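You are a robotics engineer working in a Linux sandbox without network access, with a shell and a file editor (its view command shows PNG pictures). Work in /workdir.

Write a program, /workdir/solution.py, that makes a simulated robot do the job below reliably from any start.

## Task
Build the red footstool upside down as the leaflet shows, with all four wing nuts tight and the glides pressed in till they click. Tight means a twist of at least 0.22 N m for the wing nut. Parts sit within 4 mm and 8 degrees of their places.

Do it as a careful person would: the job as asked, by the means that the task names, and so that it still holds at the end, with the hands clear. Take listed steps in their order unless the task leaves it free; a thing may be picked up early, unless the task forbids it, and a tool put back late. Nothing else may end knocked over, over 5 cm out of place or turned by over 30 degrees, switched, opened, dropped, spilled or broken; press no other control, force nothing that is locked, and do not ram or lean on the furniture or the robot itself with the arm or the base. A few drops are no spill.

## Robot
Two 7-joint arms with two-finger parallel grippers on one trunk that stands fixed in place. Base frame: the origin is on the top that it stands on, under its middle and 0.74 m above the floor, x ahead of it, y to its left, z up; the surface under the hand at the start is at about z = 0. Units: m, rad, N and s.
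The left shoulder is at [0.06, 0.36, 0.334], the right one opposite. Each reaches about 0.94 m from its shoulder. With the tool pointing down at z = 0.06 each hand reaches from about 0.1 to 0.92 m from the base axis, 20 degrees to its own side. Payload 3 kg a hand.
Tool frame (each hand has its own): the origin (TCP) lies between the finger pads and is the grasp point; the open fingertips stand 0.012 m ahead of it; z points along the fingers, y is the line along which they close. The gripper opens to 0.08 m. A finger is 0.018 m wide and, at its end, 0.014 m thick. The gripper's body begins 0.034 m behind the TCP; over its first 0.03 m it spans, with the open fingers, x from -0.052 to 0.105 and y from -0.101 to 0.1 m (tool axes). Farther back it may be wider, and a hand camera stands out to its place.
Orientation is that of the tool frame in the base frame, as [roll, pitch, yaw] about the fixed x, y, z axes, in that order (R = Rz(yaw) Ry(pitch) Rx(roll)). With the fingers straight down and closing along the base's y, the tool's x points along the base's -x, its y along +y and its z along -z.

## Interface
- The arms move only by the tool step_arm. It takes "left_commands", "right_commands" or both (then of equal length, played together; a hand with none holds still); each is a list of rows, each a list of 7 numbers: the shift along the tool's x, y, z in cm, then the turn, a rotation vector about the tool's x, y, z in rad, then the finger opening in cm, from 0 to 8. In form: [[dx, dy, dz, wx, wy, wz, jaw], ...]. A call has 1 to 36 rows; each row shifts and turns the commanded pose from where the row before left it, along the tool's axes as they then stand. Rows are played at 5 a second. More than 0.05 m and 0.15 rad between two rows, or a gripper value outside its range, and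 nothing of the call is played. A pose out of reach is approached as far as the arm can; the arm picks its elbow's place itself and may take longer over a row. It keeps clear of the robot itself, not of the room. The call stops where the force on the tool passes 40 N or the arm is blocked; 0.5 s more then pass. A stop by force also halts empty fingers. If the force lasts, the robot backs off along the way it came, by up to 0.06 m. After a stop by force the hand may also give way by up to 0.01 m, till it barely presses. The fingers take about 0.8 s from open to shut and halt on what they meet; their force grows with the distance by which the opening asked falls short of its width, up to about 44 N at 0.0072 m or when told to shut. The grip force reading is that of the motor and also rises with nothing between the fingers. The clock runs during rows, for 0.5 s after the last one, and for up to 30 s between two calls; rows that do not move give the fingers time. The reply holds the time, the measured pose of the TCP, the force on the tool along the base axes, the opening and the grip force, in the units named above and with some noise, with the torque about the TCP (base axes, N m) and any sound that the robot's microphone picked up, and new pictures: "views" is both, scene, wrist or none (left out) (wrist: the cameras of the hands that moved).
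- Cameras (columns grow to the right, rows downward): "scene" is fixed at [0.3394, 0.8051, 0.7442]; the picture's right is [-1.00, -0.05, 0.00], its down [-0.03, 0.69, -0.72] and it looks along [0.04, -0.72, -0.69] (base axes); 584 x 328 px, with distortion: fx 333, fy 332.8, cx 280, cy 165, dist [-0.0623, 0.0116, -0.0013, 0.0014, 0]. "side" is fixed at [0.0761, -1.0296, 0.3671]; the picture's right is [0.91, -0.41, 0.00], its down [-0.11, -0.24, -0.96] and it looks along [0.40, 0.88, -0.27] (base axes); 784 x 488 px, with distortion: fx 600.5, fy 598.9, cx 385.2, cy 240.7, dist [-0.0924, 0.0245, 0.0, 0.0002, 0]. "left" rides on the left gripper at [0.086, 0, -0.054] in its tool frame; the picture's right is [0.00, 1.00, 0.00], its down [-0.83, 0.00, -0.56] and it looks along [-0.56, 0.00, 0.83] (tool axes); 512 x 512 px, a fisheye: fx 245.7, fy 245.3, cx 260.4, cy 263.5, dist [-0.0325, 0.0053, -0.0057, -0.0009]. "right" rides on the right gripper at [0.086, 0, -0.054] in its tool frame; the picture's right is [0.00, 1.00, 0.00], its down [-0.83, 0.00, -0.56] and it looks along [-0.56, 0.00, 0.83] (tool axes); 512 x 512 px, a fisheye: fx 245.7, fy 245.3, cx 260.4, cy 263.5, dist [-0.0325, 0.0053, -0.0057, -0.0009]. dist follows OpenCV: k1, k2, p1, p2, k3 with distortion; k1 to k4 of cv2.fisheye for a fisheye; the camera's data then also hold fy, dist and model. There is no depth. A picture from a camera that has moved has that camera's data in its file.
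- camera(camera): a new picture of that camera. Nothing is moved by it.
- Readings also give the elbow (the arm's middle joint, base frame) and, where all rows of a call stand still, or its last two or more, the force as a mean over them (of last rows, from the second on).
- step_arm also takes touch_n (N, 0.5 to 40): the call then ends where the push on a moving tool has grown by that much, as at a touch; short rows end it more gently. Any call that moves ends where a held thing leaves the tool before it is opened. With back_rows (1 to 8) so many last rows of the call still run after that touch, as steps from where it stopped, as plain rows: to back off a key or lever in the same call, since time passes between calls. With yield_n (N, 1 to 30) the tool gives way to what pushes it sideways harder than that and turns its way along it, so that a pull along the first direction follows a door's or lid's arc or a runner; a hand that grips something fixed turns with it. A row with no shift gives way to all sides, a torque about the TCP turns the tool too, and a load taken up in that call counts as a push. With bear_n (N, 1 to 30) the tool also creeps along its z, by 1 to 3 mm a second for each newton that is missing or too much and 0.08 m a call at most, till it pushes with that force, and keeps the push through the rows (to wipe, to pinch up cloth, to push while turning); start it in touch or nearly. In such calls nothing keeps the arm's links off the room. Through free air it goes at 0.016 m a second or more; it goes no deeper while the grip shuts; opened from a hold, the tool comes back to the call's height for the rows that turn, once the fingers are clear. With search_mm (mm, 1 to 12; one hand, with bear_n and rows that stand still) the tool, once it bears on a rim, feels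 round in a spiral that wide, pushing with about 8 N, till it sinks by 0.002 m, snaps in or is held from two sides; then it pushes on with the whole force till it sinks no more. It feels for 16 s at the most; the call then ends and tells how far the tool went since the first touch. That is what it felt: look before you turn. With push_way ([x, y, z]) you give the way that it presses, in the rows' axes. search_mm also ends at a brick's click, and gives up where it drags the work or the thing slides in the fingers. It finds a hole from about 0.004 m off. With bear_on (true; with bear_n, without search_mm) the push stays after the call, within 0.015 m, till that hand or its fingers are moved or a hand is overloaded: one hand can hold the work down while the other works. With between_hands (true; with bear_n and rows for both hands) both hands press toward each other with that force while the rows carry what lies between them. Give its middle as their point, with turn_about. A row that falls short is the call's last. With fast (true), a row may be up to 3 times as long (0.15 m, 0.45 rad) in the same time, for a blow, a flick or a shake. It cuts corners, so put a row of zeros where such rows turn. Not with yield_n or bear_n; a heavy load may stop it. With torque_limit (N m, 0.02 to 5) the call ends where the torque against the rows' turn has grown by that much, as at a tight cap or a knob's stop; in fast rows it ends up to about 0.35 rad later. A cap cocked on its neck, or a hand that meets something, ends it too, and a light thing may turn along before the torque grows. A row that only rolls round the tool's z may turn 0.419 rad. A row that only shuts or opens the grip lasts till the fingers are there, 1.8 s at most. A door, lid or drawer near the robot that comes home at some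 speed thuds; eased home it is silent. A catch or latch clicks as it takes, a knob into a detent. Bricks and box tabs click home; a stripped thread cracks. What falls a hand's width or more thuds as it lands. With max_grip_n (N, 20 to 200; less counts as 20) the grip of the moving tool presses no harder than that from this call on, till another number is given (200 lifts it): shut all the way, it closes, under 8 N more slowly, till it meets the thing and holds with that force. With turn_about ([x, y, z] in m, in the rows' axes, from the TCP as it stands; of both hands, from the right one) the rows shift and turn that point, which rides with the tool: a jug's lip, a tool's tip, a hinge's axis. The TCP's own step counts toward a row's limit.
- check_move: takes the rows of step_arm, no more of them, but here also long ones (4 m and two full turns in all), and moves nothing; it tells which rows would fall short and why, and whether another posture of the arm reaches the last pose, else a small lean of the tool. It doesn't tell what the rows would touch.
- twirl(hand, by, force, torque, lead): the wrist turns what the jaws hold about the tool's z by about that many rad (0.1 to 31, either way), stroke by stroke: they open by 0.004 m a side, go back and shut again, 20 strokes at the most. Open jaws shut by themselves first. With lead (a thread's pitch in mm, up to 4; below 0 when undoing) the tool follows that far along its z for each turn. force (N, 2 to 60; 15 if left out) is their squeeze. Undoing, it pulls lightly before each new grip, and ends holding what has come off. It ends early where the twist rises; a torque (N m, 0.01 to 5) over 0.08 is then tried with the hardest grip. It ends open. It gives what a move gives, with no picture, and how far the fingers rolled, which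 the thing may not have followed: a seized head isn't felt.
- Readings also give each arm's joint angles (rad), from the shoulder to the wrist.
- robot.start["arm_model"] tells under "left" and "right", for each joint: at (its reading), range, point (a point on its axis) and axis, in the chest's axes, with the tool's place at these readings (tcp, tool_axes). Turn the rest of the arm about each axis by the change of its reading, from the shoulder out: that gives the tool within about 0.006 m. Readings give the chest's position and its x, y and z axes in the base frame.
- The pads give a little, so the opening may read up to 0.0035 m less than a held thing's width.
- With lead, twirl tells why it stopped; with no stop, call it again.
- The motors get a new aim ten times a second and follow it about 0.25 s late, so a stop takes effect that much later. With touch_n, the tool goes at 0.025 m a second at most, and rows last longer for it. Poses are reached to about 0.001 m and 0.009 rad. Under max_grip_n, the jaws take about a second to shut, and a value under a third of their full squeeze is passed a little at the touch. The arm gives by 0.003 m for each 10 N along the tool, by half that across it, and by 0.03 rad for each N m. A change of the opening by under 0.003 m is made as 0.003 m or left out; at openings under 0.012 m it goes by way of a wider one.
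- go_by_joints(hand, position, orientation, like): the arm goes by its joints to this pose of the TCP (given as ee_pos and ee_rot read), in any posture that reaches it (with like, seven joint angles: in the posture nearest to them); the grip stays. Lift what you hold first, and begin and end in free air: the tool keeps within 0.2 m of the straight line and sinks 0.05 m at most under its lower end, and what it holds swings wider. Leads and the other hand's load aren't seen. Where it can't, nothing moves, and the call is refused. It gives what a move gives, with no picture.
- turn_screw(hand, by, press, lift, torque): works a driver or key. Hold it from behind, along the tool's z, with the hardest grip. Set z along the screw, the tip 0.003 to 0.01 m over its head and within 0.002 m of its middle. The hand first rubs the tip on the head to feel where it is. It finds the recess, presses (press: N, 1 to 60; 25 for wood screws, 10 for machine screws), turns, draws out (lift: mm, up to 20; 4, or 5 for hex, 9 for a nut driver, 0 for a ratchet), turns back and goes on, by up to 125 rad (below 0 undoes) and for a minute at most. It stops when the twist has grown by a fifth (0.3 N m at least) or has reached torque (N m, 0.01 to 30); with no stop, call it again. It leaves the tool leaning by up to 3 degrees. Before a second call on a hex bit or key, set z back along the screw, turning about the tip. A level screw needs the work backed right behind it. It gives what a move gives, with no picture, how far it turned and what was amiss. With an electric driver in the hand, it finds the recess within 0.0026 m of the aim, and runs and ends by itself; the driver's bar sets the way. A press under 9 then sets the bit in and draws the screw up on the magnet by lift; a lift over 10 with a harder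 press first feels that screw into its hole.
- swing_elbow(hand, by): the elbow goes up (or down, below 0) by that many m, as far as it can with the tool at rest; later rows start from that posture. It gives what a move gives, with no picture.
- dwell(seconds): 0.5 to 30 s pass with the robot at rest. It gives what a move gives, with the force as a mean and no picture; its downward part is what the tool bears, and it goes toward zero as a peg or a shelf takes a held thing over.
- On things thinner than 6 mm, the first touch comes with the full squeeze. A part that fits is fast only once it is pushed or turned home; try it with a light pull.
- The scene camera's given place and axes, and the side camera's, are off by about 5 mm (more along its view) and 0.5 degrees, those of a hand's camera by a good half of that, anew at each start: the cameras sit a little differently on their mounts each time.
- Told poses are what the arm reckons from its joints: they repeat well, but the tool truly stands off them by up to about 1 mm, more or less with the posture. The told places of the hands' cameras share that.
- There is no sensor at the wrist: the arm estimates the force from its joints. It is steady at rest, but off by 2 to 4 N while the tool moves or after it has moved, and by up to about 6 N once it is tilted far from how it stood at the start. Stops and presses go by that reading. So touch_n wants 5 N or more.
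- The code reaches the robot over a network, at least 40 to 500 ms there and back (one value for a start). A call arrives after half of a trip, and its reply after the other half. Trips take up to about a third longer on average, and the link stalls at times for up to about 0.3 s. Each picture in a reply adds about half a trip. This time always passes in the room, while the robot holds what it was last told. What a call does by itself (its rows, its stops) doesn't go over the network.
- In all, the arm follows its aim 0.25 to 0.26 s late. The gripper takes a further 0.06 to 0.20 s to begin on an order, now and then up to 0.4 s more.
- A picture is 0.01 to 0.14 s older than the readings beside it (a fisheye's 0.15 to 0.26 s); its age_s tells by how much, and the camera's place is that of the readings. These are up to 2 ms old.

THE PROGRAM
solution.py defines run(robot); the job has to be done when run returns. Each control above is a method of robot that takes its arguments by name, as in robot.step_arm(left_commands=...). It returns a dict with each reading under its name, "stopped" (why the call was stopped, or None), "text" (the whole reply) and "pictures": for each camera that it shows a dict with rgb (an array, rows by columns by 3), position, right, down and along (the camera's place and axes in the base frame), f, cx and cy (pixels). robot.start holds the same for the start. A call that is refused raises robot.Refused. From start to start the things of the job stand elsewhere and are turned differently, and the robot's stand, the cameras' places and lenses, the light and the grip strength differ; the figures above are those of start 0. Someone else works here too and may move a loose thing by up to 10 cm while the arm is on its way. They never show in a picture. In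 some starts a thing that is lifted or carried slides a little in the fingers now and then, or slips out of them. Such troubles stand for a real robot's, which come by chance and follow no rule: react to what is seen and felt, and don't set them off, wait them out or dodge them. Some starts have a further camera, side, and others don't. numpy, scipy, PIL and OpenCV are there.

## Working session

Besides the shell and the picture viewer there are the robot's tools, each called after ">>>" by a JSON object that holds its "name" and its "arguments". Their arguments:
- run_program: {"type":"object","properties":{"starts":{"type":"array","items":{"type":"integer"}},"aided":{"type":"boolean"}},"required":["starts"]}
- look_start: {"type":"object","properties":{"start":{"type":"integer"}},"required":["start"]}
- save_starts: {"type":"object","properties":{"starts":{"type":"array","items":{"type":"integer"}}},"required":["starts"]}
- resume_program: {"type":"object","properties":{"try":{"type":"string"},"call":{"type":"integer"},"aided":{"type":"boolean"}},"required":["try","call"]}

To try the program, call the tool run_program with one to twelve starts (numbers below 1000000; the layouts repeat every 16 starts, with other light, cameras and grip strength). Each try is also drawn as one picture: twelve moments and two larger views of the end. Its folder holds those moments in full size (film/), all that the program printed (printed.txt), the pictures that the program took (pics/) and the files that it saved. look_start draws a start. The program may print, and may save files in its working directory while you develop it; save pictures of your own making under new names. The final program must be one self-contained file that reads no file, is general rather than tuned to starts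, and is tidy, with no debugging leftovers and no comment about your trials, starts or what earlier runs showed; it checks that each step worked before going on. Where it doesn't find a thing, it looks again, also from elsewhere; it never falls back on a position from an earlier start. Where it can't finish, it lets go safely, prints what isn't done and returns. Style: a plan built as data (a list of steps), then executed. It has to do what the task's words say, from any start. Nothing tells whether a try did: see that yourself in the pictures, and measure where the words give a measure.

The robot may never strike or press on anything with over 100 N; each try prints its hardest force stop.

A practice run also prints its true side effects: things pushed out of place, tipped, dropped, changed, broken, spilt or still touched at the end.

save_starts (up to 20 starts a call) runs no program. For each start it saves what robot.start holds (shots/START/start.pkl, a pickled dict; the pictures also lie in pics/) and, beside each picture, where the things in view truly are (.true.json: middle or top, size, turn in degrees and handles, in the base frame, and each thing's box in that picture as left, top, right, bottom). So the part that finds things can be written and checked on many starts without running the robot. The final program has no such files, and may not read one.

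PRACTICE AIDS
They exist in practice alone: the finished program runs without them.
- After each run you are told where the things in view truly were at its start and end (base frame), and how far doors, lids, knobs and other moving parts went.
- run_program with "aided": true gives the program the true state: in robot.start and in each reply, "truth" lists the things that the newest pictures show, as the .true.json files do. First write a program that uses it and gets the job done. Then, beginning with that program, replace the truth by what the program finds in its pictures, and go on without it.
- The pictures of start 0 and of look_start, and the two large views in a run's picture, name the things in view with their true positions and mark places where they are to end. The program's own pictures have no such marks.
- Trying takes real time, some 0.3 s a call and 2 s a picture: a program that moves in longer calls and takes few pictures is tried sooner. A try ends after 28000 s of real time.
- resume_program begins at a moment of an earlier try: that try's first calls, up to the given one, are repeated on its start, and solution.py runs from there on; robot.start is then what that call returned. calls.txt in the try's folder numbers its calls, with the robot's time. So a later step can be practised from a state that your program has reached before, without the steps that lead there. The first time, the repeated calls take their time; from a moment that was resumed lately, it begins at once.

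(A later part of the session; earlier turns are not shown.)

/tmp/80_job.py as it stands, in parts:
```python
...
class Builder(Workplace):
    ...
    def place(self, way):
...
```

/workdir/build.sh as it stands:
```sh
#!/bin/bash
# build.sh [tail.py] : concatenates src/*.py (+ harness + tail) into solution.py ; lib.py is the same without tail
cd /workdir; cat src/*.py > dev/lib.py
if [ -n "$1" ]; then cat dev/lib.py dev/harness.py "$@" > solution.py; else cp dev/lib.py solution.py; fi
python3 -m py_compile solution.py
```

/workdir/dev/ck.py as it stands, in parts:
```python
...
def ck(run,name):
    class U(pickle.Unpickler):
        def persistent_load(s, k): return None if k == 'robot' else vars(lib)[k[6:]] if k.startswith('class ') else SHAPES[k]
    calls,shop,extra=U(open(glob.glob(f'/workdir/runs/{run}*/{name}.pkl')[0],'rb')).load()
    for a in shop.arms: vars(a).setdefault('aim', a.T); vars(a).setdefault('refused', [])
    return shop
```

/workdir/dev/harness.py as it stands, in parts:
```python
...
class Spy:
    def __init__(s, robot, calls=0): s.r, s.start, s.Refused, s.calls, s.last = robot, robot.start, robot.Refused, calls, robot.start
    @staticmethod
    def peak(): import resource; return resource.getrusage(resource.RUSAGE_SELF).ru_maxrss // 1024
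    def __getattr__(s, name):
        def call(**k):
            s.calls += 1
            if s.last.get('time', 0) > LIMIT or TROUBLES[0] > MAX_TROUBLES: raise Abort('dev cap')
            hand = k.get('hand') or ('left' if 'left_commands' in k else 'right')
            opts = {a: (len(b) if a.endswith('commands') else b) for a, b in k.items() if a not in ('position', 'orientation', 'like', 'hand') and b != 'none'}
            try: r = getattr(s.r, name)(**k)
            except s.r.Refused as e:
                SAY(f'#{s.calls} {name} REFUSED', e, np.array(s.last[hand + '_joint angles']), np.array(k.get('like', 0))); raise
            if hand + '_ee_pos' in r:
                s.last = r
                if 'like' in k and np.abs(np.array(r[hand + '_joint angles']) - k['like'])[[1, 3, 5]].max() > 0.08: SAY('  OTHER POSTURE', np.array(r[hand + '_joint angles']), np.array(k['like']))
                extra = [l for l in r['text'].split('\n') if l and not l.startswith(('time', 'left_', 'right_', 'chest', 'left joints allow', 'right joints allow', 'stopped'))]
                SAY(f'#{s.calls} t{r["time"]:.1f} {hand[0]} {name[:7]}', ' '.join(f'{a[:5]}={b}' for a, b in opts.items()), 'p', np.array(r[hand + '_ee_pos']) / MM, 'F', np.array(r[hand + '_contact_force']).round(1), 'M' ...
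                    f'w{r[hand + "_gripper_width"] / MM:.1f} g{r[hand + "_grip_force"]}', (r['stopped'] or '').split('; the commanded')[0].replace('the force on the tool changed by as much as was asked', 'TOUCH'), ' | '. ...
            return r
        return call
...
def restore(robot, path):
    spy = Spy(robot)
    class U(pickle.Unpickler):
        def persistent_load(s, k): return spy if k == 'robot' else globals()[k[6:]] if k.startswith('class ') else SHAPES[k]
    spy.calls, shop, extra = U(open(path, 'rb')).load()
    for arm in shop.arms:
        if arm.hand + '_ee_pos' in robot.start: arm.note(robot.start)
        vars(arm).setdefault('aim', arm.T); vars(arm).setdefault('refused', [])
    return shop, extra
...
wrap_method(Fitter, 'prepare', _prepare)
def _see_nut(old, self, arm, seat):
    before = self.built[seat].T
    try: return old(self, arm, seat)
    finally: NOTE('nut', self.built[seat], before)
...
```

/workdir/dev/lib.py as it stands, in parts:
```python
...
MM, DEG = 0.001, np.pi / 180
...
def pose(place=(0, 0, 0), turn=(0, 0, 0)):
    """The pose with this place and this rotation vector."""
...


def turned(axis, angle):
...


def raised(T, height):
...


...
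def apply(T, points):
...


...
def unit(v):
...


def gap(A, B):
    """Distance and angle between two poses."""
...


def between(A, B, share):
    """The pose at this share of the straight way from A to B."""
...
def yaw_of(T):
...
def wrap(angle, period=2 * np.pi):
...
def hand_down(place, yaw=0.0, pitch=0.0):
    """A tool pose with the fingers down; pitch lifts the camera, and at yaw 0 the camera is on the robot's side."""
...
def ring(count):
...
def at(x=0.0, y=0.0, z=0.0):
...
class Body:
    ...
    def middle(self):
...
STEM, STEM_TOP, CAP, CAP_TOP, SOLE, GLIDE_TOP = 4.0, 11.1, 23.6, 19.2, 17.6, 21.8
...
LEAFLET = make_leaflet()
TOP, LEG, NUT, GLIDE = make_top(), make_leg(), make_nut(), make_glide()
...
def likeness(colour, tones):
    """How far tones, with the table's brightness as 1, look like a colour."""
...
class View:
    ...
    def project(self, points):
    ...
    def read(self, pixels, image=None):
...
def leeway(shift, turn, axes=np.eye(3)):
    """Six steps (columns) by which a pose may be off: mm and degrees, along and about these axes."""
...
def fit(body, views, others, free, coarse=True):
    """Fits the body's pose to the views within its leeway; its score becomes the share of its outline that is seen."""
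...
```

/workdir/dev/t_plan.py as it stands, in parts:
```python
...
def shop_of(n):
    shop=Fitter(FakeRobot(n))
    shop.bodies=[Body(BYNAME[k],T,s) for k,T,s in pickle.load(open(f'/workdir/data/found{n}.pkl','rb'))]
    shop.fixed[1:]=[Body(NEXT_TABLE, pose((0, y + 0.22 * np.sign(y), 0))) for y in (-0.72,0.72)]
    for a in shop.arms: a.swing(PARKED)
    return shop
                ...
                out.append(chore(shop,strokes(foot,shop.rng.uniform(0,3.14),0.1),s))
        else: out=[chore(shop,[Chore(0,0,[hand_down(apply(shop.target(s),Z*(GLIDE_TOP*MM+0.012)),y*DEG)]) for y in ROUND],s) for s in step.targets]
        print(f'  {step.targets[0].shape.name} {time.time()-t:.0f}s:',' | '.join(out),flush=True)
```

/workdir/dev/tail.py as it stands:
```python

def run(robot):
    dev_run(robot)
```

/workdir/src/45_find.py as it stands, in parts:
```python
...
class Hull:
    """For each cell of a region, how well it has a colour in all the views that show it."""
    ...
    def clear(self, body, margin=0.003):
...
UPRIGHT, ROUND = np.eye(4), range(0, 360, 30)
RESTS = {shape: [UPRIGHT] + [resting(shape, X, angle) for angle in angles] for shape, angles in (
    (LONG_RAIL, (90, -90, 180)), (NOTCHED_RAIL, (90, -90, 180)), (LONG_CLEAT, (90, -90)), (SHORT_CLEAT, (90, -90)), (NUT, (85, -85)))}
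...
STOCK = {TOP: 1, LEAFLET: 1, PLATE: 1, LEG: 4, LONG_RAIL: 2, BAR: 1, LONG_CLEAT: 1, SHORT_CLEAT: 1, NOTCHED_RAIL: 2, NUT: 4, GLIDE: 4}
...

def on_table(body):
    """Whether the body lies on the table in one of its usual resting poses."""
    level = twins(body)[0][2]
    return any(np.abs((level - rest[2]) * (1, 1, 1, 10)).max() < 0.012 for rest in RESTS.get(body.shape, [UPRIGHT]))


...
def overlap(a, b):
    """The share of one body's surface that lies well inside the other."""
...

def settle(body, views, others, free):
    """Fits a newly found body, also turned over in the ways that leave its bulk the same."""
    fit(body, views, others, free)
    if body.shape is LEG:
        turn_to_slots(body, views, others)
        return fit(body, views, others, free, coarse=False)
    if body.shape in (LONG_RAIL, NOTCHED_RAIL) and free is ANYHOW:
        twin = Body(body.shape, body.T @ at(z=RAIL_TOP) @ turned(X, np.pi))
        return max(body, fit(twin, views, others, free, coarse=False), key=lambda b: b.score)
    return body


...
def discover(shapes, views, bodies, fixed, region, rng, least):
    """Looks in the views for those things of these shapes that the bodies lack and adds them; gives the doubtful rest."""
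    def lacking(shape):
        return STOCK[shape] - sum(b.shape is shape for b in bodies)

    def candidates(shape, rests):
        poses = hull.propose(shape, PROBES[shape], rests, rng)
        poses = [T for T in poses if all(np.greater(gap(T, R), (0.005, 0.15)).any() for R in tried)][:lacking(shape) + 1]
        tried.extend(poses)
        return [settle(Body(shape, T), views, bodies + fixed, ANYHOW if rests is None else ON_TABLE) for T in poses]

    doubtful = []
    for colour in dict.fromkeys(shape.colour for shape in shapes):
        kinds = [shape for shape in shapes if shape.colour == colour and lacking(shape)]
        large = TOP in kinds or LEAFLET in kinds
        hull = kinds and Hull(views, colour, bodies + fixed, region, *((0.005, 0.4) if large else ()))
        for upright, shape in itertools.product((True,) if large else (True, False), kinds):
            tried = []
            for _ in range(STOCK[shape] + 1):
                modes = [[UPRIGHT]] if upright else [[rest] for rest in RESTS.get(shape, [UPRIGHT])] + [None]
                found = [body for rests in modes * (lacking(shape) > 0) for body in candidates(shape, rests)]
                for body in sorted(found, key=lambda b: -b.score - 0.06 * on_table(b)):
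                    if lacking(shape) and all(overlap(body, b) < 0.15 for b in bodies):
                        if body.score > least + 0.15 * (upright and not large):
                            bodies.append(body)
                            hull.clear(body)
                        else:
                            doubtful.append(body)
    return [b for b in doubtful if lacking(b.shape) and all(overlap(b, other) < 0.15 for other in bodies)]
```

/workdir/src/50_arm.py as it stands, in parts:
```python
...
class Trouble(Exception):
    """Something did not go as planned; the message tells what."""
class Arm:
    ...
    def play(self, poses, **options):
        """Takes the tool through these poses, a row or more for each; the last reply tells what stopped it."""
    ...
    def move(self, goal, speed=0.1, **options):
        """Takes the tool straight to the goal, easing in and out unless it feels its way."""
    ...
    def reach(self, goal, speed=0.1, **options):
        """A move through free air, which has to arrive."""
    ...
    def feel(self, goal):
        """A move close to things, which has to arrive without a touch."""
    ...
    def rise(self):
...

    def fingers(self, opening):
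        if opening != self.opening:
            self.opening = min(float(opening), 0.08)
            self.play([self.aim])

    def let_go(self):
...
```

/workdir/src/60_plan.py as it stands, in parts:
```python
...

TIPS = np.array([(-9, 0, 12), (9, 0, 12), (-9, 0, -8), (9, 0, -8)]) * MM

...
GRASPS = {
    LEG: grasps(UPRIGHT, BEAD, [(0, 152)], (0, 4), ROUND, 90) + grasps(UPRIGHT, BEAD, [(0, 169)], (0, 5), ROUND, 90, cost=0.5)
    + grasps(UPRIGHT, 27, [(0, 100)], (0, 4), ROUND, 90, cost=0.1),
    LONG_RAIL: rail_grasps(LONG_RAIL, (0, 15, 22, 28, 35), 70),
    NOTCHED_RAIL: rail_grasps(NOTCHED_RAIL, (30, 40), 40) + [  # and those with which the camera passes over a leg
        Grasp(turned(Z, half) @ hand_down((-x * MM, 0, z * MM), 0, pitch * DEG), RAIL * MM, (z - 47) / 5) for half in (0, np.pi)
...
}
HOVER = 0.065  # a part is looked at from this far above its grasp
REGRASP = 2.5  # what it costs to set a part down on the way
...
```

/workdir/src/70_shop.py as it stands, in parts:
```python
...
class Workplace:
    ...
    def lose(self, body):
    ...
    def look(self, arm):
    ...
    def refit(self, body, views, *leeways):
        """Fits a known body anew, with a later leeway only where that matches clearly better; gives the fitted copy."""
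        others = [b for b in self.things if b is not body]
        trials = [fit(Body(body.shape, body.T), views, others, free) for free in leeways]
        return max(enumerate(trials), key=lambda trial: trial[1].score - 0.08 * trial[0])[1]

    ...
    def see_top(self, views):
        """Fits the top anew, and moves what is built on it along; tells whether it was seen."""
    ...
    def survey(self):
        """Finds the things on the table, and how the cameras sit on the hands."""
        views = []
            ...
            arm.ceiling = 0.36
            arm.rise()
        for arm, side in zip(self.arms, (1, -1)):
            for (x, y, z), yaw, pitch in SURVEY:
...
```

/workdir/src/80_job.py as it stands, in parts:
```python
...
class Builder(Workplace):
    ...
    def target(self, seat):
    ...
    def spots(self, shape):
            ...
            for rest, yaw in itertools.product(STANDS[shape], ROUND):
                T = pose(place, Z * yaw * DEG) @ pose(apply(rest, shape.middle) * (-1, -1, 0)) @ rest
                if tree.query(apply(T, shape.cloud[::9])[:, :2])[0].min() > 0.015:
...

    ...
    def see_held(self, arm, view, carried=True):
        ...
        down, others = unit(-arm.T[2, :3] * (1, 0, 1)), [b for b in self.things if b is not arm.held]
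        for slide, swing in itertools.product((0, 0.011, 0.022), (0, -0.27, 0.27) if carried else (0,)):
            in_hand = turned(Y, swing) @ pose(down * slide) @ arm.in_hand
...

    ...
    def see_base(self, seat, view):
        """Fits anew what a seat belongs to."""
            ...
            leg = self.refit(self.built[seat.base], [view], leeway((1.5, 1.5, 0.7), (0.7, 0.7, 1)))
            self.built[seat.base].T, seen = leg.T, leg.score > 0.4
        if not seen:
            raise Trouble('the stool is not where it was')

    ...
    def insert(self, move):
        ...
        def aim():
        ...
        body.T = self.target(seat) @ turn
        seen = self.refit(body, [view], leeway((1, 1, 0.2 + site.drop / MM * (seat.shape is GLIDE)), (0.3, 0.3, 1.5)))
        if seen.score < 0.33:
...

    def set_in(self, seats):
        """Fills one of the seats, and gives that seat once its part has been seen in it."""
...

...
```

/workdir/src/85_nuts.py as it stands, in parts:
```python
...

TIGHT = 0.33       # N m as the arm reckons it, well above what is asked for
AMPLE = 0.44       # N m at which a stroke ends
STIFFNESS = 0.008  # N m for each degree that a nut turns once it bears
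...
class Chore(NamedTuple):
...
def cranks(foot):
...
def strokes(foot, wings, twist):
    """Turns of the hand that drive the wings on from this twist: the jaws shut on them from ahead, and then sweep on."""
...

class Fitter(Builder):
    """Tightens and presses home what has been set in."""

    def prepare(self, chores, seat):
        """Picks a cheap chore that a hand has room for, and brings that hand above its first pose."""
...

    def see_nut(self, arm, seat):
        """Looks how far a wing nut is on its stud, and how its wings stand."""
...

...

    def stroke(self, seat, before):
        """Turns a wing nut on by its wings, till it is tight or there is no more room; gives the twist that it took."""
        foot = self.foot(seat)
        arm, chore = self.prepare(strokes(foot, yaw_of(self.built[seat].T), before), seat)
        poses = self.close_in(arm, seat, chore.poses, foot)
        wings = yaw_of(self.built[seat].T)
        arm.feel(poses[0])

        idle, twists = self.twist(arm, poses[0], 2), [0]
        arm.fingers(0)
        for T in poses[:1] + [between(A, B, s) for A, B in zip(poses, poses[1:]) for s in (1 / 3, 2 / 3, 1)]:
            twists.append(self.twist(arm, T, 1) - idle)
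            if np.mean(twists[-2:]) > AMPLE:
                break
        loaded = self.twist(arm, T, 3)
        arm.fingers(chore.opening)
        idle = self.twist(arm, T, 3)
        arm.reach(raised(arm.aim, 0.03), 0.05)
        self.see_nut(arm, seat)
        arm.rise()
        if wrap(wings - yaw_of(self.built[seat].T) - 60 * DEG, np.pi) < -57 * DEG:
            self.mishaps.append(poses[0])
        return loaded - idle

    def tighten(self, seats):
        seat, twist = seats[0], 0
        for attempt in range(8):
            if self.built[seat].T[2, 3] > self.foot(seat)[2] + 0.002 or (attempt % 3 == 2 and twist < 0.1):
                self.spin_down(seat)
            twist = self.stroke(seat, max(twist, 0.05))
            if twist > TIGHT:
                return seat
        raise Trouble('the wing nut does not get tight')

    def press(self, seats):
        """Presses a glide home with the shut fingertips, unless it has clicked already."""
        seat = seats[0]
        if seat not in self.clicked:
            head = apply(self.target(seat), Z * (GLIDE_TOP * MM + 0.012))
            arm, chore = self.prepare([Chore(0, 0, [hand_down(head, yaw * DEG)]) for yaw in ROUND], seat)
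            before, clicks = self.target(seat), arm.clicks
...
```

```bash
cd /workdir && cat > dev/ed.py <<'EOF'
def sub(path, old, new, count=1):
    path = '/workdir/' + path
    s = open(path).read()
    assert s.count(old) >= 1, (path, old)
    open(path, 'w').write(s.replace(old, new, count))
def span(path, first, last, new):
    """replace from the start of `first` up to (not including) `last` (None: the end)"""
    path = '/workdir/' + path
    s = open(path).read(); a = s.index(first); b = len(s) if last is None else s.index(last, a + 1)
    open(path, 'w').write(s[:a] + new + s[b:])
EOF
cd dev && python3 - <<'EOF'
from ed import *
sub('src/45_find.py', "def on_table(body):", '''def laid(shape, rest, place, yaw):
    """The pose of a thing that rests so on the table, with its middle over a place."""
    return pose((*place[:2], 0), Z * yaw * DEG) @ pose(apply(rest, shape.middle) * (-1, -1, 0)) @ rest


def on_table(body):''')
sub('src/45_find.py', "def settle(body, views", '''def tumbled(body, views, others):
    """The body; or, where a small part on the table matches clearly better in another resting pose, that one."""
    shape = body.shape
    if shape not in (NUT, GLIDE) or body.middle[2] > 0.03 or body.score > 0.6:
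        return body
    trials = [fit(Body(shape, laid(shape, rest, body.middle, yaw)), views, others, leeway((3, 3, 0.1), (0.05, 0.05, 10)))
              for rest in RESTS[shape] for yaw in ((0,) if shape is GLIDE and abs(rest[2, 2]) > 0.99 else ROUND)]
    return max([body] + trials, key=lambda b: b.score + 0.12 * (b is body))


def settle(body, views''')
span('src/45_find.py', "    doubtful = []\n    for colour", None, '''    def admit(body, score):
        if lacking(body.shape) and all(overlap(body, b) < 0.15 for b in bodies):
            (bodies if body.score > score else doubtful).append(body)
        return body in bodies

    doubtful = []
    for colour in dict.fromkeys(shape.colour for shape in shapes):
        kinds = [shape for shape in shapes if shape.colour == colour and lacking(shape)]
        large = TOP in kinds or LEAFLET in kinds
        hull = kinds and Hull(views, colour, bodies + fixed, region, *((0.005, 0.4) if large else ()))
        for upright, shape in itertools.product((True,) if large else (True, False), kinds):
            tried = []
            for _ in range(STOCK[shape] + 1):
                modes = [[UPRIGHT]] if upright else [[rest] for rest in RESTS.get(shape, [UPRIGHT])] + [None]
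                found = [body for rests in modes * (lacking(shape) > 0) for body in candidates(shape, rests)]
                for body in sorted(found, key=lambda b: -b.score - 0.06 * on_table(b)):
                    if admit(body, least + 0.15 * (upright and not large)):
                        hull.clear(body)
    ranked, doubtful, chances = sorted(doubtful, key=lambda b: -b.score), [], []
    for body in ranked:
        rivals = [b for b in chances if b.shape is body.shape]
        if len(rivals) < 3 * lacking(body.shape) and all(overlap(body, b) < 0.15 for b in bodies + rivals):
            chances.append(body)
            admit(tumbled(body, views, bodies + fixed), least)
    return [b for b in doubtful if lacking(b.shape) and all(overlap(b, other) < 0.15 for other in bodies)]
''')
sub('src/70_shop.py', "        return max(enumerate(trials), key=lambda trial: trial[1].score - 0.08 * trial[0])[1]",
    "        return tumbled(max(enumerate(trials), key=lambda trial: trial[1].score - 0.08 * trial[0])[1], views, others)")
sub('src/60_plan.py', "HOVER = 0.065", "GRASPS[GLIDE] = [g._replace(cost=g.cost + 0.8 * (g.T[2, :3] @ SIGHT) ** 8) for g in GRASPS[GLIDE]]  # it is ill seen end on\nHOVER = 0.065")
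sub('src/60_plan.py', "TIPS = np", "SIGHT = unit(np.array([0.086, 0, -0.054]))  # from the grasp point to the camera\nTIPS = np")
sub('src/80_job.py', "T = pose(place, Z * yaw * DEG) @ pose(apply(rest, shape.middle) * (-1, -1, 0)) @ rest", "T = laid(shape, rest, place, yaw)")
sub('src/80_job.py', "        for slide, swing in itertools.product((0, 0.011, 0.022), (0, -0.27, 0.27) if carried else (0,)):",
    "        carried = carried and arm.held.shape not in (NUT, GLIDE)\n        for slide, swing in itertools.product((0, 0.011, 0.022), (0, -0.27, 0.27)):")
sub('src/80_job.py', """                arm.rise()
                return False""", """                self.mishaps.append(site.T @ grasp.T)
                arm.rise()
                return False""")
sub('src/80_job.py', "            self.built[seat.base].T, seen = leg.T, leg.score > 0.4\n",
    "            if leg.score > 0.4:\n                self.built[seat.base].T, seen = leg.T, True\n")
span('src/80_job.py', "        seen = self.refit(body, [view], leeway((1, 1, 0.2 +", "    def set_in", '''        if seat.shape is GLIDE:
            there = likeness('pale', view.read(view.project(body.middle + ring(8) * 0.003 + Z * 0.005))).mean() > 0.6
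        else:
            seen = self.refit(body, [view], leeway((1, 1, 0.2), (0.3, 0.3, 1.5)))
            body.T, there = seen.T, seen.score > 0.33 or seat.shape is NUT
        if not there:
            self.lose(body)
            raise Trouble(f'the {seat.shape.name} is not to be seen in its place')

''')
sub('src/50_arm.py', """    def fingers(self, opening):
        if opening != self.opening:
            self.opening = min(float(opening), 0.08)
            self.play([self.aim])
""", """    def fingers(self, opening, force=200):
        if opening != self.opening:
            self.opening = min(float(opening), 0.08)
            self.play([self.aim], max_grip_n=force)
""")

sub('src/85_nuts.py', "TIGHT = 0.33       # N m as the arm reckons it, well above what is asked for\n",
 "TIGHT = 0.36       # N m as the arm reckons it, well above what is asked for\nCLUTCH = 27        # N; jaws that shut on the wings with this force stall at about AMPLE\n")
sub('src/85_nuts.py', "AMPLE = 0.44 ", "AMPLE = 0.46 ")
span('src/85_nuts.py', "    def see_nut(self", "    @staticmethod", '''    def see_nut(self, seat, views):
        """Fits how far a wing nut is on its stud, and how its wings stand."""
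        nut = self.built[seat]
        others, T = [b for b in self.things if b is not nut], self.target(seat)
        T = raised(T, np.clip(nut.T[2, 3], self.foot(seat)[2], T[2, 3]) - T[2, 3])
        seen = max((fit(Body(NUT, T @ turned(Z, a * DEG)), views, others, leeway((0.6, 0.6, 2), (0.5, 0.5, 8)))
                    for a in range(0, 180, 20)), key=lambda b: b.score)
        nut.T, nut.score = seen.T, seen.score

    def close_in(self, arm, seat, poses, foot):
        """Comes down close over poses that were planned for a nut's foot, and gives them for where that is now."""
        views = [self.look(arm)]
        self.see_base(seat, views[0])
        arm.reach(raised(pose(self.foot(seat) - foot) @ poses[0], arm.aim[2, 3] - poses[0][2, 3]))
        arm.feel(raised(pose(self.foot(seat) - foot) @ poses[0], 0.04))
        views.append(self.look(arm))
        self.see_base(seat, views[1])
        self.see_nut(seat, views)
        return [pose(self.foot(seat) - foot) @ T for T in poses]

    def draw_back(self, arm, seat):
        """Withdraws from a wing nut, and looks at it on the way."""
        arm.reach(raised(arm.aim, 0.055), 0.05)
        views = [self.look(arm)]
        arm.rise()
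        views.append(self.look(arm))
        self.see_top(views)
        self.see_nut(seat, views)

    def spin_down(self, seat):
        """Spins a wing nut down its stud with the fingertips, till it stalls twice at one place."""
        foot = self.foot(seat)
        arm, chore = self.prepare(cranks(foot), seat)
        poses = self.close_in(arm, seat, chore.poses, foot)
        ways = unit(np.array([apply(T, 0.012 * Z) for T in poses]) - self.foot(seat))
        k, stalls = np.abs(ways @ self.built[seat].T[:3, 0]).argmin(), 0
        arm.feel(raised(poses[k], 0.03))
        arm.feel(poses[k])
        for _ in range(10):
            stopped = arm.play([poses[(k + j) % 12] for j in range(1, 5 if stalls else 37)], touch_n=10)['stopped']
            k, stalls = np.argmin([gap(T, arm.aim)[0] for T in poses]) - bool(stopped), stalls + 1 if stopped else 0
            if stopped:
                arm.move(poses[k], 0.03)
            if stalls == 2:
                self.built[seat].T[2, 3] = self.foot(seat)[2]
                return self.draw_back(arm, seat)
        raise Trouble('the wing nut does not come down')

''')
span('src/85_nuts.py', "    def stroke(self", None, '''    def stroke(self, seat, before):
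        """Turns a wing nut on by its wings, till it is tight or there is no more room; gives the twist that it took."""
        foot = self.foot(seat)
        arm, chore = self.prepare(strokes(foot, yaw_of(self.built[seat].T), before), seat)
        poses = self.close_in(arm, seat, chore.poses, foot)
        wings = yaw_of(self.built[seat].T)
        arm.feel(poses[0])
        idle, twists = self.twist(arm, poses[0], 2), [0]
        arm.fingers(0, CLUTCH)
        for T in poses[:1] + [between(A, B, s) for A, B in zip(poses, poses[1:]) for s in (1 / 3, 2 / 3, 1)]:
            twists.append(self.twist(arm, T, 1) - idle)
            stalled = (0.0055 if T[2, 3] > foot[2] + 0.023 else 0.016) < arm.width < 0.022
            if np.mean(twists[-2:]) > AMPLE or (stalled and twists[-1] > 0.25):
                break
        loaded = self.twist(arm, T, 3)
        arm.fingers(chore.opening)
        twist = loaded - self.twist(arm, T, 3)
        self.draw_back(arm, seat)
        if wrap(wings - yaw_of(self.built[seat].T) - 60 * DEG, np.pi) < -57 * DEG:
            self.mishaps.append(poses[0])
        return twist + 0.12 * stalled

    def tighten(self, seats):
        seat, twist = seats[0], 0
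        for attempt in range(9):
            if attempt % 3 == 0 and twist < 0.1:
                self.spin_down(seat)
            twist = self.stroke(seat, max(twist, 0.05))
            if twist > TIGHT:
                return seat
        raise Trouble('the wing nut does not get tight')

    def press(self, seats):
        """Presses a glide home with the shut fingertips, unless it has clicked already."""
        seat = seats[0]
        if seat not in self.clicked:
            head = apply(self.target(seat), Z * GLIDE_TOP * MM)
            arm, chore = self.prepare(presses(head), seat)
            self.see_base(seat, self.look(arm))
            goal, clicks = pose(apply(self.target(seat), Z * GLIDE_TOP * MM) - head) @ chore.poses[0], arm.clicks
            arm.feel(raised(goal, 0.01))
            arm.move(raised(goal, -0.016), 0.006, touch_n=30)
            arm.rise()
            if arm.clicks == clicks:
                raise Trouble('the glide did not click')
        return seat
''')
sub('src/85_nuts.py', "class Fitter(Builder):", '''def presses(head):
    """Poses in which the lowest edge of the shut fingertips lies on a point."""
    return [Chore(abs(pitch) / 25, 0, [hand_down(head, yaw * DEG, pitch * DEG) @ at(7 * np.sign(pitch), 0, -12)])
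            for yaw in range(0, 360, 15) for pitch in (0, 15, -15, 30, -30, 45)]


class Fitter(Builder):''')
sub('dev/harness.py', '''def _see_nut(old, self, arm, seat):
    before = self.built[seat].T
    try: return old(self, arm, seat)''', '''def _see_nut(old, self, seat, views):
    before = self.built[seat].T
    try: return old(self, seat, views)''')
sub('dev/harness.py', "vars(arm).setdefault('aim', arm.T); vars(arm).setdefault('refused', [])", "vars(arm).setdefault('trail', [])")
sub('dev/harness.py', "if a not in ('position', 'orientation', 'like', 'hand') and b != 'none'}", "if a not in ('position', 'orientation', 'like', 'hand') and b != 'none' and b != 200}")
sub('dev/ck.py', "vars(a).setdefault('aim', a.T); vars(a).setdefault('refused', [])", "vars(a).setdefault('trail', [])")
sub('dev/t_plan.py', "shop.fixed[1:]=", "shop.fixed[2:]=")
sub('dev/t_plan.py', "[Chore(0,0,[hand_down(apply(shop.target(s),Z*(GLIDE_TOP*MM+0.012)),y*DEG)]) for y in ROUND]", "presses(apply(shop.target(s),Z*GLIDE_TOP*MM))")
EOF
cd .. && ./build.sh && cat dev/t_detect.py dev/all_detect.sh dev/dv.py | head -80 && cd dev && OMP_NUM_THREADS=1 python3 t_plan.py 0 2
```

```text
import sys; sys.path.insert(0,'/workdir/dev')
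from dv import *
class FakeRobot:
    def __init__(s,n): s.start=pickle.load(open(f'/workdir/shots/{n%16}/start.pkl','rb'))
def detect(n):
    views,lenses=survey(n); shop=Workplace(FakeRobot(n)); it=iter(views)
    shop.look_from=lambda arm,q: next(it); lib.balance=lambda v: None
    t=time.process_time(); shop.survey()
    return views,shop,time.process_time()-t
def report(n,bodies):
    out=[]; used=set()
    for t in truth(n):
        c=[b for b in bodies if b.shape is SH[t['name']] and norm(b.middle-t['centre'])<0.008]
        if not c: out.append(f"MISSING {t['name']} {t['centre']} {t['tilt']}"); continue
        b=c[0]; used.add(b); per={LEG:360,GLIDE:1e-6}.get(b.shape,180)*DEG
        e=wrap(yaw_of(b.T)-t['yaw']*DEG,per)/DEG; tilt=np.arccos(b.T[2,2].clip(-1,1))/DEG
        if (abs(e)>4 and t['tilt']==0) or abs(tilt-t['tilt'])>3: out.append(f"YAW {t['name']} {t['centre']} {e:.0f} tilt {tilt:.0f}/{t['tilt']}")
    for s,k in STOCK.items():
        have=[b for b in bodies if b.shape is s]
        if len(have)<k: out.append(f'lack {s.name} {k-len(have)}')
        out+=[f'FALSE {s.name} {b.middle} {b.score:.2f}' for b in have if b not in used and s not in (NUT,GLIDE,LEAFLET,PLATE,BAR)]
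    return out
if __name__=='__main__':
  for n in map(int,sys.argv[1:]):
    views,shop,ts=detect(n); bodies=shop.bodies
    print(n,f'{ts:.0f}s min',min((round(b.score,2),b.shape.name) for b in bodies),report(n,bodies),'glides',[f'{b.score:.2f}'+(f'/{np.arccos(b.T[2,2].clip(-1,1))/DEG:.0f}' if b.T[2,2]<.999 else '') for b in bodies if b.shape is GLIDE],'hints',[(h.shape.name,h.middle.round(2).tolist(),round(h.score,2)) for h in sorted(shop.hints,key=lambda h:-h.score)[:2]],flush=True)
    pickle.dump([(b.shape.name,b.T,b.score) for b in bodies],open(f'/workdir/data/found{n}.pkl','wb'))
cd /workdir; ./build.sh; export OMP_NUM_THREADS=1 OPENBLAS_NUM_THREADS=1; (python3 dev/t_detect.py 0 1 2 3 5 6 7 8 > /tmp/o1 2>&1 &  python3 dev/t_detect.py 9 10 11 12 13 14 15 17 4 > /tmp/o2 2>&1; wait); cat /tmp/o1 /tmp/o2 | sed 's/array//g'
import sys, pickle, json, time, types, numpy as np, cv2
sys.path.insert(0, '/workdir/dev')
from lib import *
import lib
from mont import mont
np.set_printoptions(precision=3, suppress=True, linewidth=200)
SH = {'padded footstool top': TOP, 'turned leg': LEG, 'long rail': LONG_RAIL, 'notched rail': NOTCHED_RAIL, 'long cleat': LONG_CLEAT, 'short cleat': SHORT_CLEAT, 'wing nut': NUT, 'floor glide': GLIDE}
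def truth(n): return json.load(open(f'/workdir/shots/{n % 16}/pics/000_scene.true.json'))['things']
BASES = np.concatenate([BASE_BALLS + (0.06, s * 0.36, 0, 0) for s in (1, -1)])
def survey(n):
    lenses = {h: Lens() for h in HANDS}
    views = [View(p, lenses[h], T, 0.08, BASES) for h, T, p in pickle.load(open(f'/workdir/data/survey{n}.pkl', 'rb'))]
    balance(views[:5]); balance(views[5:])
    return views, lenses
def draw(view, bodies, around=None, size=60, zoom=8, others=None):
    if around is None: x0, y0, w = 0, 0, 512
    else:
        c = view.project(np.array(around)); x0, y0, w = int(c[0] - size), int(c[1] - size), 2 * size
    M = np.array([[zoom, 0, -x0 * zoom + (zoom - 1) / 2], [0, zoom, -y0 * zoom + (zoom - 1) / 2]], float)
    im = cv2.warpAffine(view.rgb, M, (int(w * zoom), int(w * zoom)), flags=cv2.INTER_CUBIC)
    for b in bodies:
        t = Trace(b, view, bodies if others is None else others, 3)
        for p, rim in zip(t.pixels @ M[:, :2].T + M[:, 2], t.rim):
            cv2.circle(im, (int(p[0] * 16), int(p[1] * 16)), int(16 * (1.4 if zoom > 3 else 0.7)), (0, 255, 255) if rim else (0, 255, 0), -1, cv2.LINE_AA, 4)
    return im
layout 0
  leg 11s: l0.3 x0 z152 p-0 | l0.5 x0 z152 p-0 | r0.8 x0 z152 p-0 | r7.4 x0 z100 p-80 SPOT tilt0 z0 | r1.8 x0 z152 p20
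  long rail 3s: r1.5 x15 z30 p-0 d25 | r1.4 x-22 z41 p-0
  notched rail 5s: r2.2 x-45 z47 p20 d32 | l5.0 x-38 z51 p10 d32
  long cleat 3s: l2.4 x-32 z14 p-10
  short cleat 8s: l4.6 x32 z14 p10 SPOT tilt0 z0 | l0.5 x0 z13 p-0
  wing nut 6s: l0.7 x0 z13 p-0 | r1.8 x0 z13 p-0 | r1.6 x0 z15 p-0 | r1.3 x0 z15 p-0
  wing nut 11s: r0.0 y-4 p7 n12 | r1.0 y-86 p0 n1 | r0.0 y2 p7 n12 | r0.4 y155 p-0 n2 | r0.0 y110 p7 n12 | r3.0 y4 p30 n1 | r0.0 y80 p7 n12 | r0.0 y-88 p0 n3
  glide 3s: r0.6 x0 z24 p-0 d4 | r0.6 x0 z24 p-0 d4 | r0.7 x0 z24 p-0 d4 | r2.4 x0 z26 p20 d4
  glide 1s: r0.0 y-179 p-0 n1 | r0.0 y136 p-0 n1 | r0.0 y-179 p-0 n1 | r0.0 y-179 p-0 n1
layout 2
  leg 3s: l0.4 x0 z152 p-0 | l0.4 x0 z152 p-0 | l1.0 x0 z152 p-0 | r1.2 x0 z152 p-0
  long rail 3s: r1.1 x-22 z41 p-0 | r2.6 x-22 z41 p10 d25
  notched rail 5s: r2.4 x-45 z47 p20 d32 | r4.0 x-45 z47 p20 d32
  long cleat 1s: l1.9 x26 z13 p-0
  short cleat 14s: r8.3 x65 z16 p40 SPOT tilt0 z0 | l0.8 x0 z13 p-0
  wing nut 4s: l1.3 x0 z14 p-10 | r1.7 x0 z13 p-0 | r1.6 x0 z13 p-0 | r2.0 x0 z14 p-10
  wing nut 13s: l0.5 y-92 p-8 n12 | l0.4 y89 p-0 n1 | l0.0 y178 p7 n12 | l1.0 y93 p-0 n1 | l0.0 y-104 p7 n12 | l1.7 y-40 p0 n1 | l0.0 y58 p7 n12 | l0.2 y-139 p-0 n2
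  glide 2s: r2.7 x0 z27 p-40 d4 | r0.8 x0 z24 p-0 d4 | r1.0 x0 z24 p-0 d4 | r3.6 x1 z26 p-20 d4
  glide 1s: r0.0 y94 p-0 n1 | r0.0 y94 p-0 n1 | l0.0 y-116 p0 n1 | l0.0 y94 p-0 n1
```

```bash
cd /workdir && timeout 570 bash dev/all_detect.sh
```

```text
Traceback (most recent call last):
  File "/workdir/dev/t_detect.py", line 25, in <module>
    views,shop,ts=detect(n); bodies=shop.bodies
                  ~~~~~~^^^
  File "/workdir/dev/t_detect.py", line 8, in detect
    t=time.process_time(); shop.survey()
                           ~~~~~~~~~~~^^
  File "/workdir/dev/lib.py", line 1730, in survey
    arm.rise()
    ~~~~~~~~^^
  File "/workdir/dev/lib.py", line 1332, in rise
    self.reach(raised(self.aim, self.ceiling - self.aim[2, 3]), 0.08)
    ~~~~~~~~~~^^^^^^^^^^^^^^^^^^^^^^^^^^^^^^^^^^^^^^^^^^^^^^^^^^^^^^^
  File "/workdir/dev/lib.py", line 1319, in reach
    reply = self.move(goal, speed, **options)
  File "/workdir/dev/lib.py", line 1315, in move
    return self.play([between(self.aim, goal, s) for s in shares], **options)
           ~~~~~~~~~^^^^^^^^^^^^^^^^^^^^^^^^^^^^^^^^^^^^^^^^^^^^^^^^^^^^^^^^^
  File "/workdir/dev/lib.py", line 1298, in play
    reply = self.note(self.robot.step_arm(**{self.hand + '_commands': rows, **options, **wanted}))
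                      ^^^^^^^^^^^^^^^^^^^
AttributeError: 'FakeRobot' object has no attribute 'step_arm'
Traceback (most recent call last):
  File "/workdir/dev/t_detect.py", line 25, in <module>
    views,shop,ts=detect(n); bodies=shop.bodies
                  ~~~~~~^^^
  File "/workdir/dev/t_detect.py", line 8, in detect
    t=time.process_time(); shop.survey()
                           ~~~~~~~~~~~^^
  File "/workdir/dev/lib.py", line 1730, in survey
    arm.rise()
    ~~~~~~~~^^
  File "/workdir/dev/lib.py", line 1332, in rise
    self.reach(raised(self.aim, self.ceiling - self.aim[2, 3]), 0.08)
    ~~~~~~~~~~^^^^^^^^^^^^^^^^^^^^^^^^^^^^^^^^^^^^^^^^^^^^^^^^^^^^^^^
  File "/workdir/dev/lib.py", line 1319, in reach
    reply = self.move(goal, speed, **options)
  File "/workdir/dev/lib.py", line 1315, in move
    return self.play([between(self.aim, goal, s) for s in shares], **options)
           ~~~~~~~~~^^^^^^^^^^^^^^^^^^^^^^^^^^^^^^^^^^^^^^^^^^^^^^^^^^^^^^^^^
  File "/workdir/dev/lib.py", line 1298, in play
    reply = self.note(self.robot.step_arm(**{self.hand + '_commands': rows, **options, **wanted}))
                      ^^^^^^^^^^^^^^^^^^^
AttributeError: 'FakeRobot' object has no attribute 'step_arm'
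```

```bash
cd /workdir && sed -i 's/lib.balance=lambda v: None/lib.balance=lambda v: None; Arm.rise=lambda s: None/' dev/t_detect.py && timeout 570 bash dev/all_detect.sh
```

```text
0 16s min (0.43, 'top') [] glides ['0.75', '0.74', '0.74', '0.70'] hints []
1 21s min (0.43, 'top') ['lack glide 1'] glides ['0.72', '0.70', '0.67'] hints [('glide', [0.18, -0.82, 0.03], 0.4), ('glide', [0.3, -0.87, 0.01], 0.21)]
2 13s min (0.38, 'top') [] glides ['0.77', '0.68', '0.70/50', '0.60'] hints []
3 16s min (0.43, 'top') ['YAW wing nut [0.074, 0.229, 0.01] 5 tilt 0/0'] glides ['0.71', '0.66', '0.65', '0.73/180'] hints []
5 15s min (0.36, 'top') [] glides ['0.75', '0.72', '0.71', '0.69'] hints []
6 15s min (0.62, 'top') [] glides ['0.71', '0.70', '0.69', '0.74/180'] hints []
7 15s min (0.51, 'top') [] glides ['0.76', '0.73', '0.72', '0.66'] hints []
8 15s min (0.56, 'top') ['YAW turned leg [0.547, 0.437, 0.089] 89 tilt 0/0'] glides ['0.78', '0.77', '0.74', '0.72'] hints []
9 19s min (0.43, 'top') [] glides ['0.78', '0.75', '0.73', '0.70'] hints []
10 11s min (0.41, 'top') [] glides ['0.73', '0.69', '0.68', '0.66'] hints []
11 11s min (0.57, 'top') [] glides ['0.73', '0.71', '0.70', '0.70'] hints []
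12 14s min (0.58, 'top') [] glides ['0.74', '0.72', '0.70', '0.67'] hints []
13 14s min (0.61, 'wing nut') ['YAW wing nut [0.024, 0.143, 0.01] 5 tilt 0/0'] glides ['0.70', '0.67', '0.65', '0.64'] hints []
14 12s min (0.45, 'top') [] glides ['0.75', '0.72', '0.72', '0.71'] hints []
15 14s min (0.5, 'wing nut') ['YAW wing nut [0.137, -0.246, 0.01] -8 tilt 0/0'] glides ['0.69', '0.67', '0.60', '0.52/90'] hints []
17 16s min (0.47, 'top') ['YAW wing nut [0.526, 0.322, 0.01] 4 tilt 0/0'] glides ['0.74', '0.69', '0.68', '0.66'] hints []
4 13s min (0.53, 'top') [] glides ['0.75', '0.72', '0.70', '0.68'] hints []
```

```bash
cd /workdir && ./build.sh dev/tail.py && free -m
```

```text
               total        used        free      shared  buff/cache   available
Mem:            3984         354        3371          13         494        3630
Swap:              0           0           0
```

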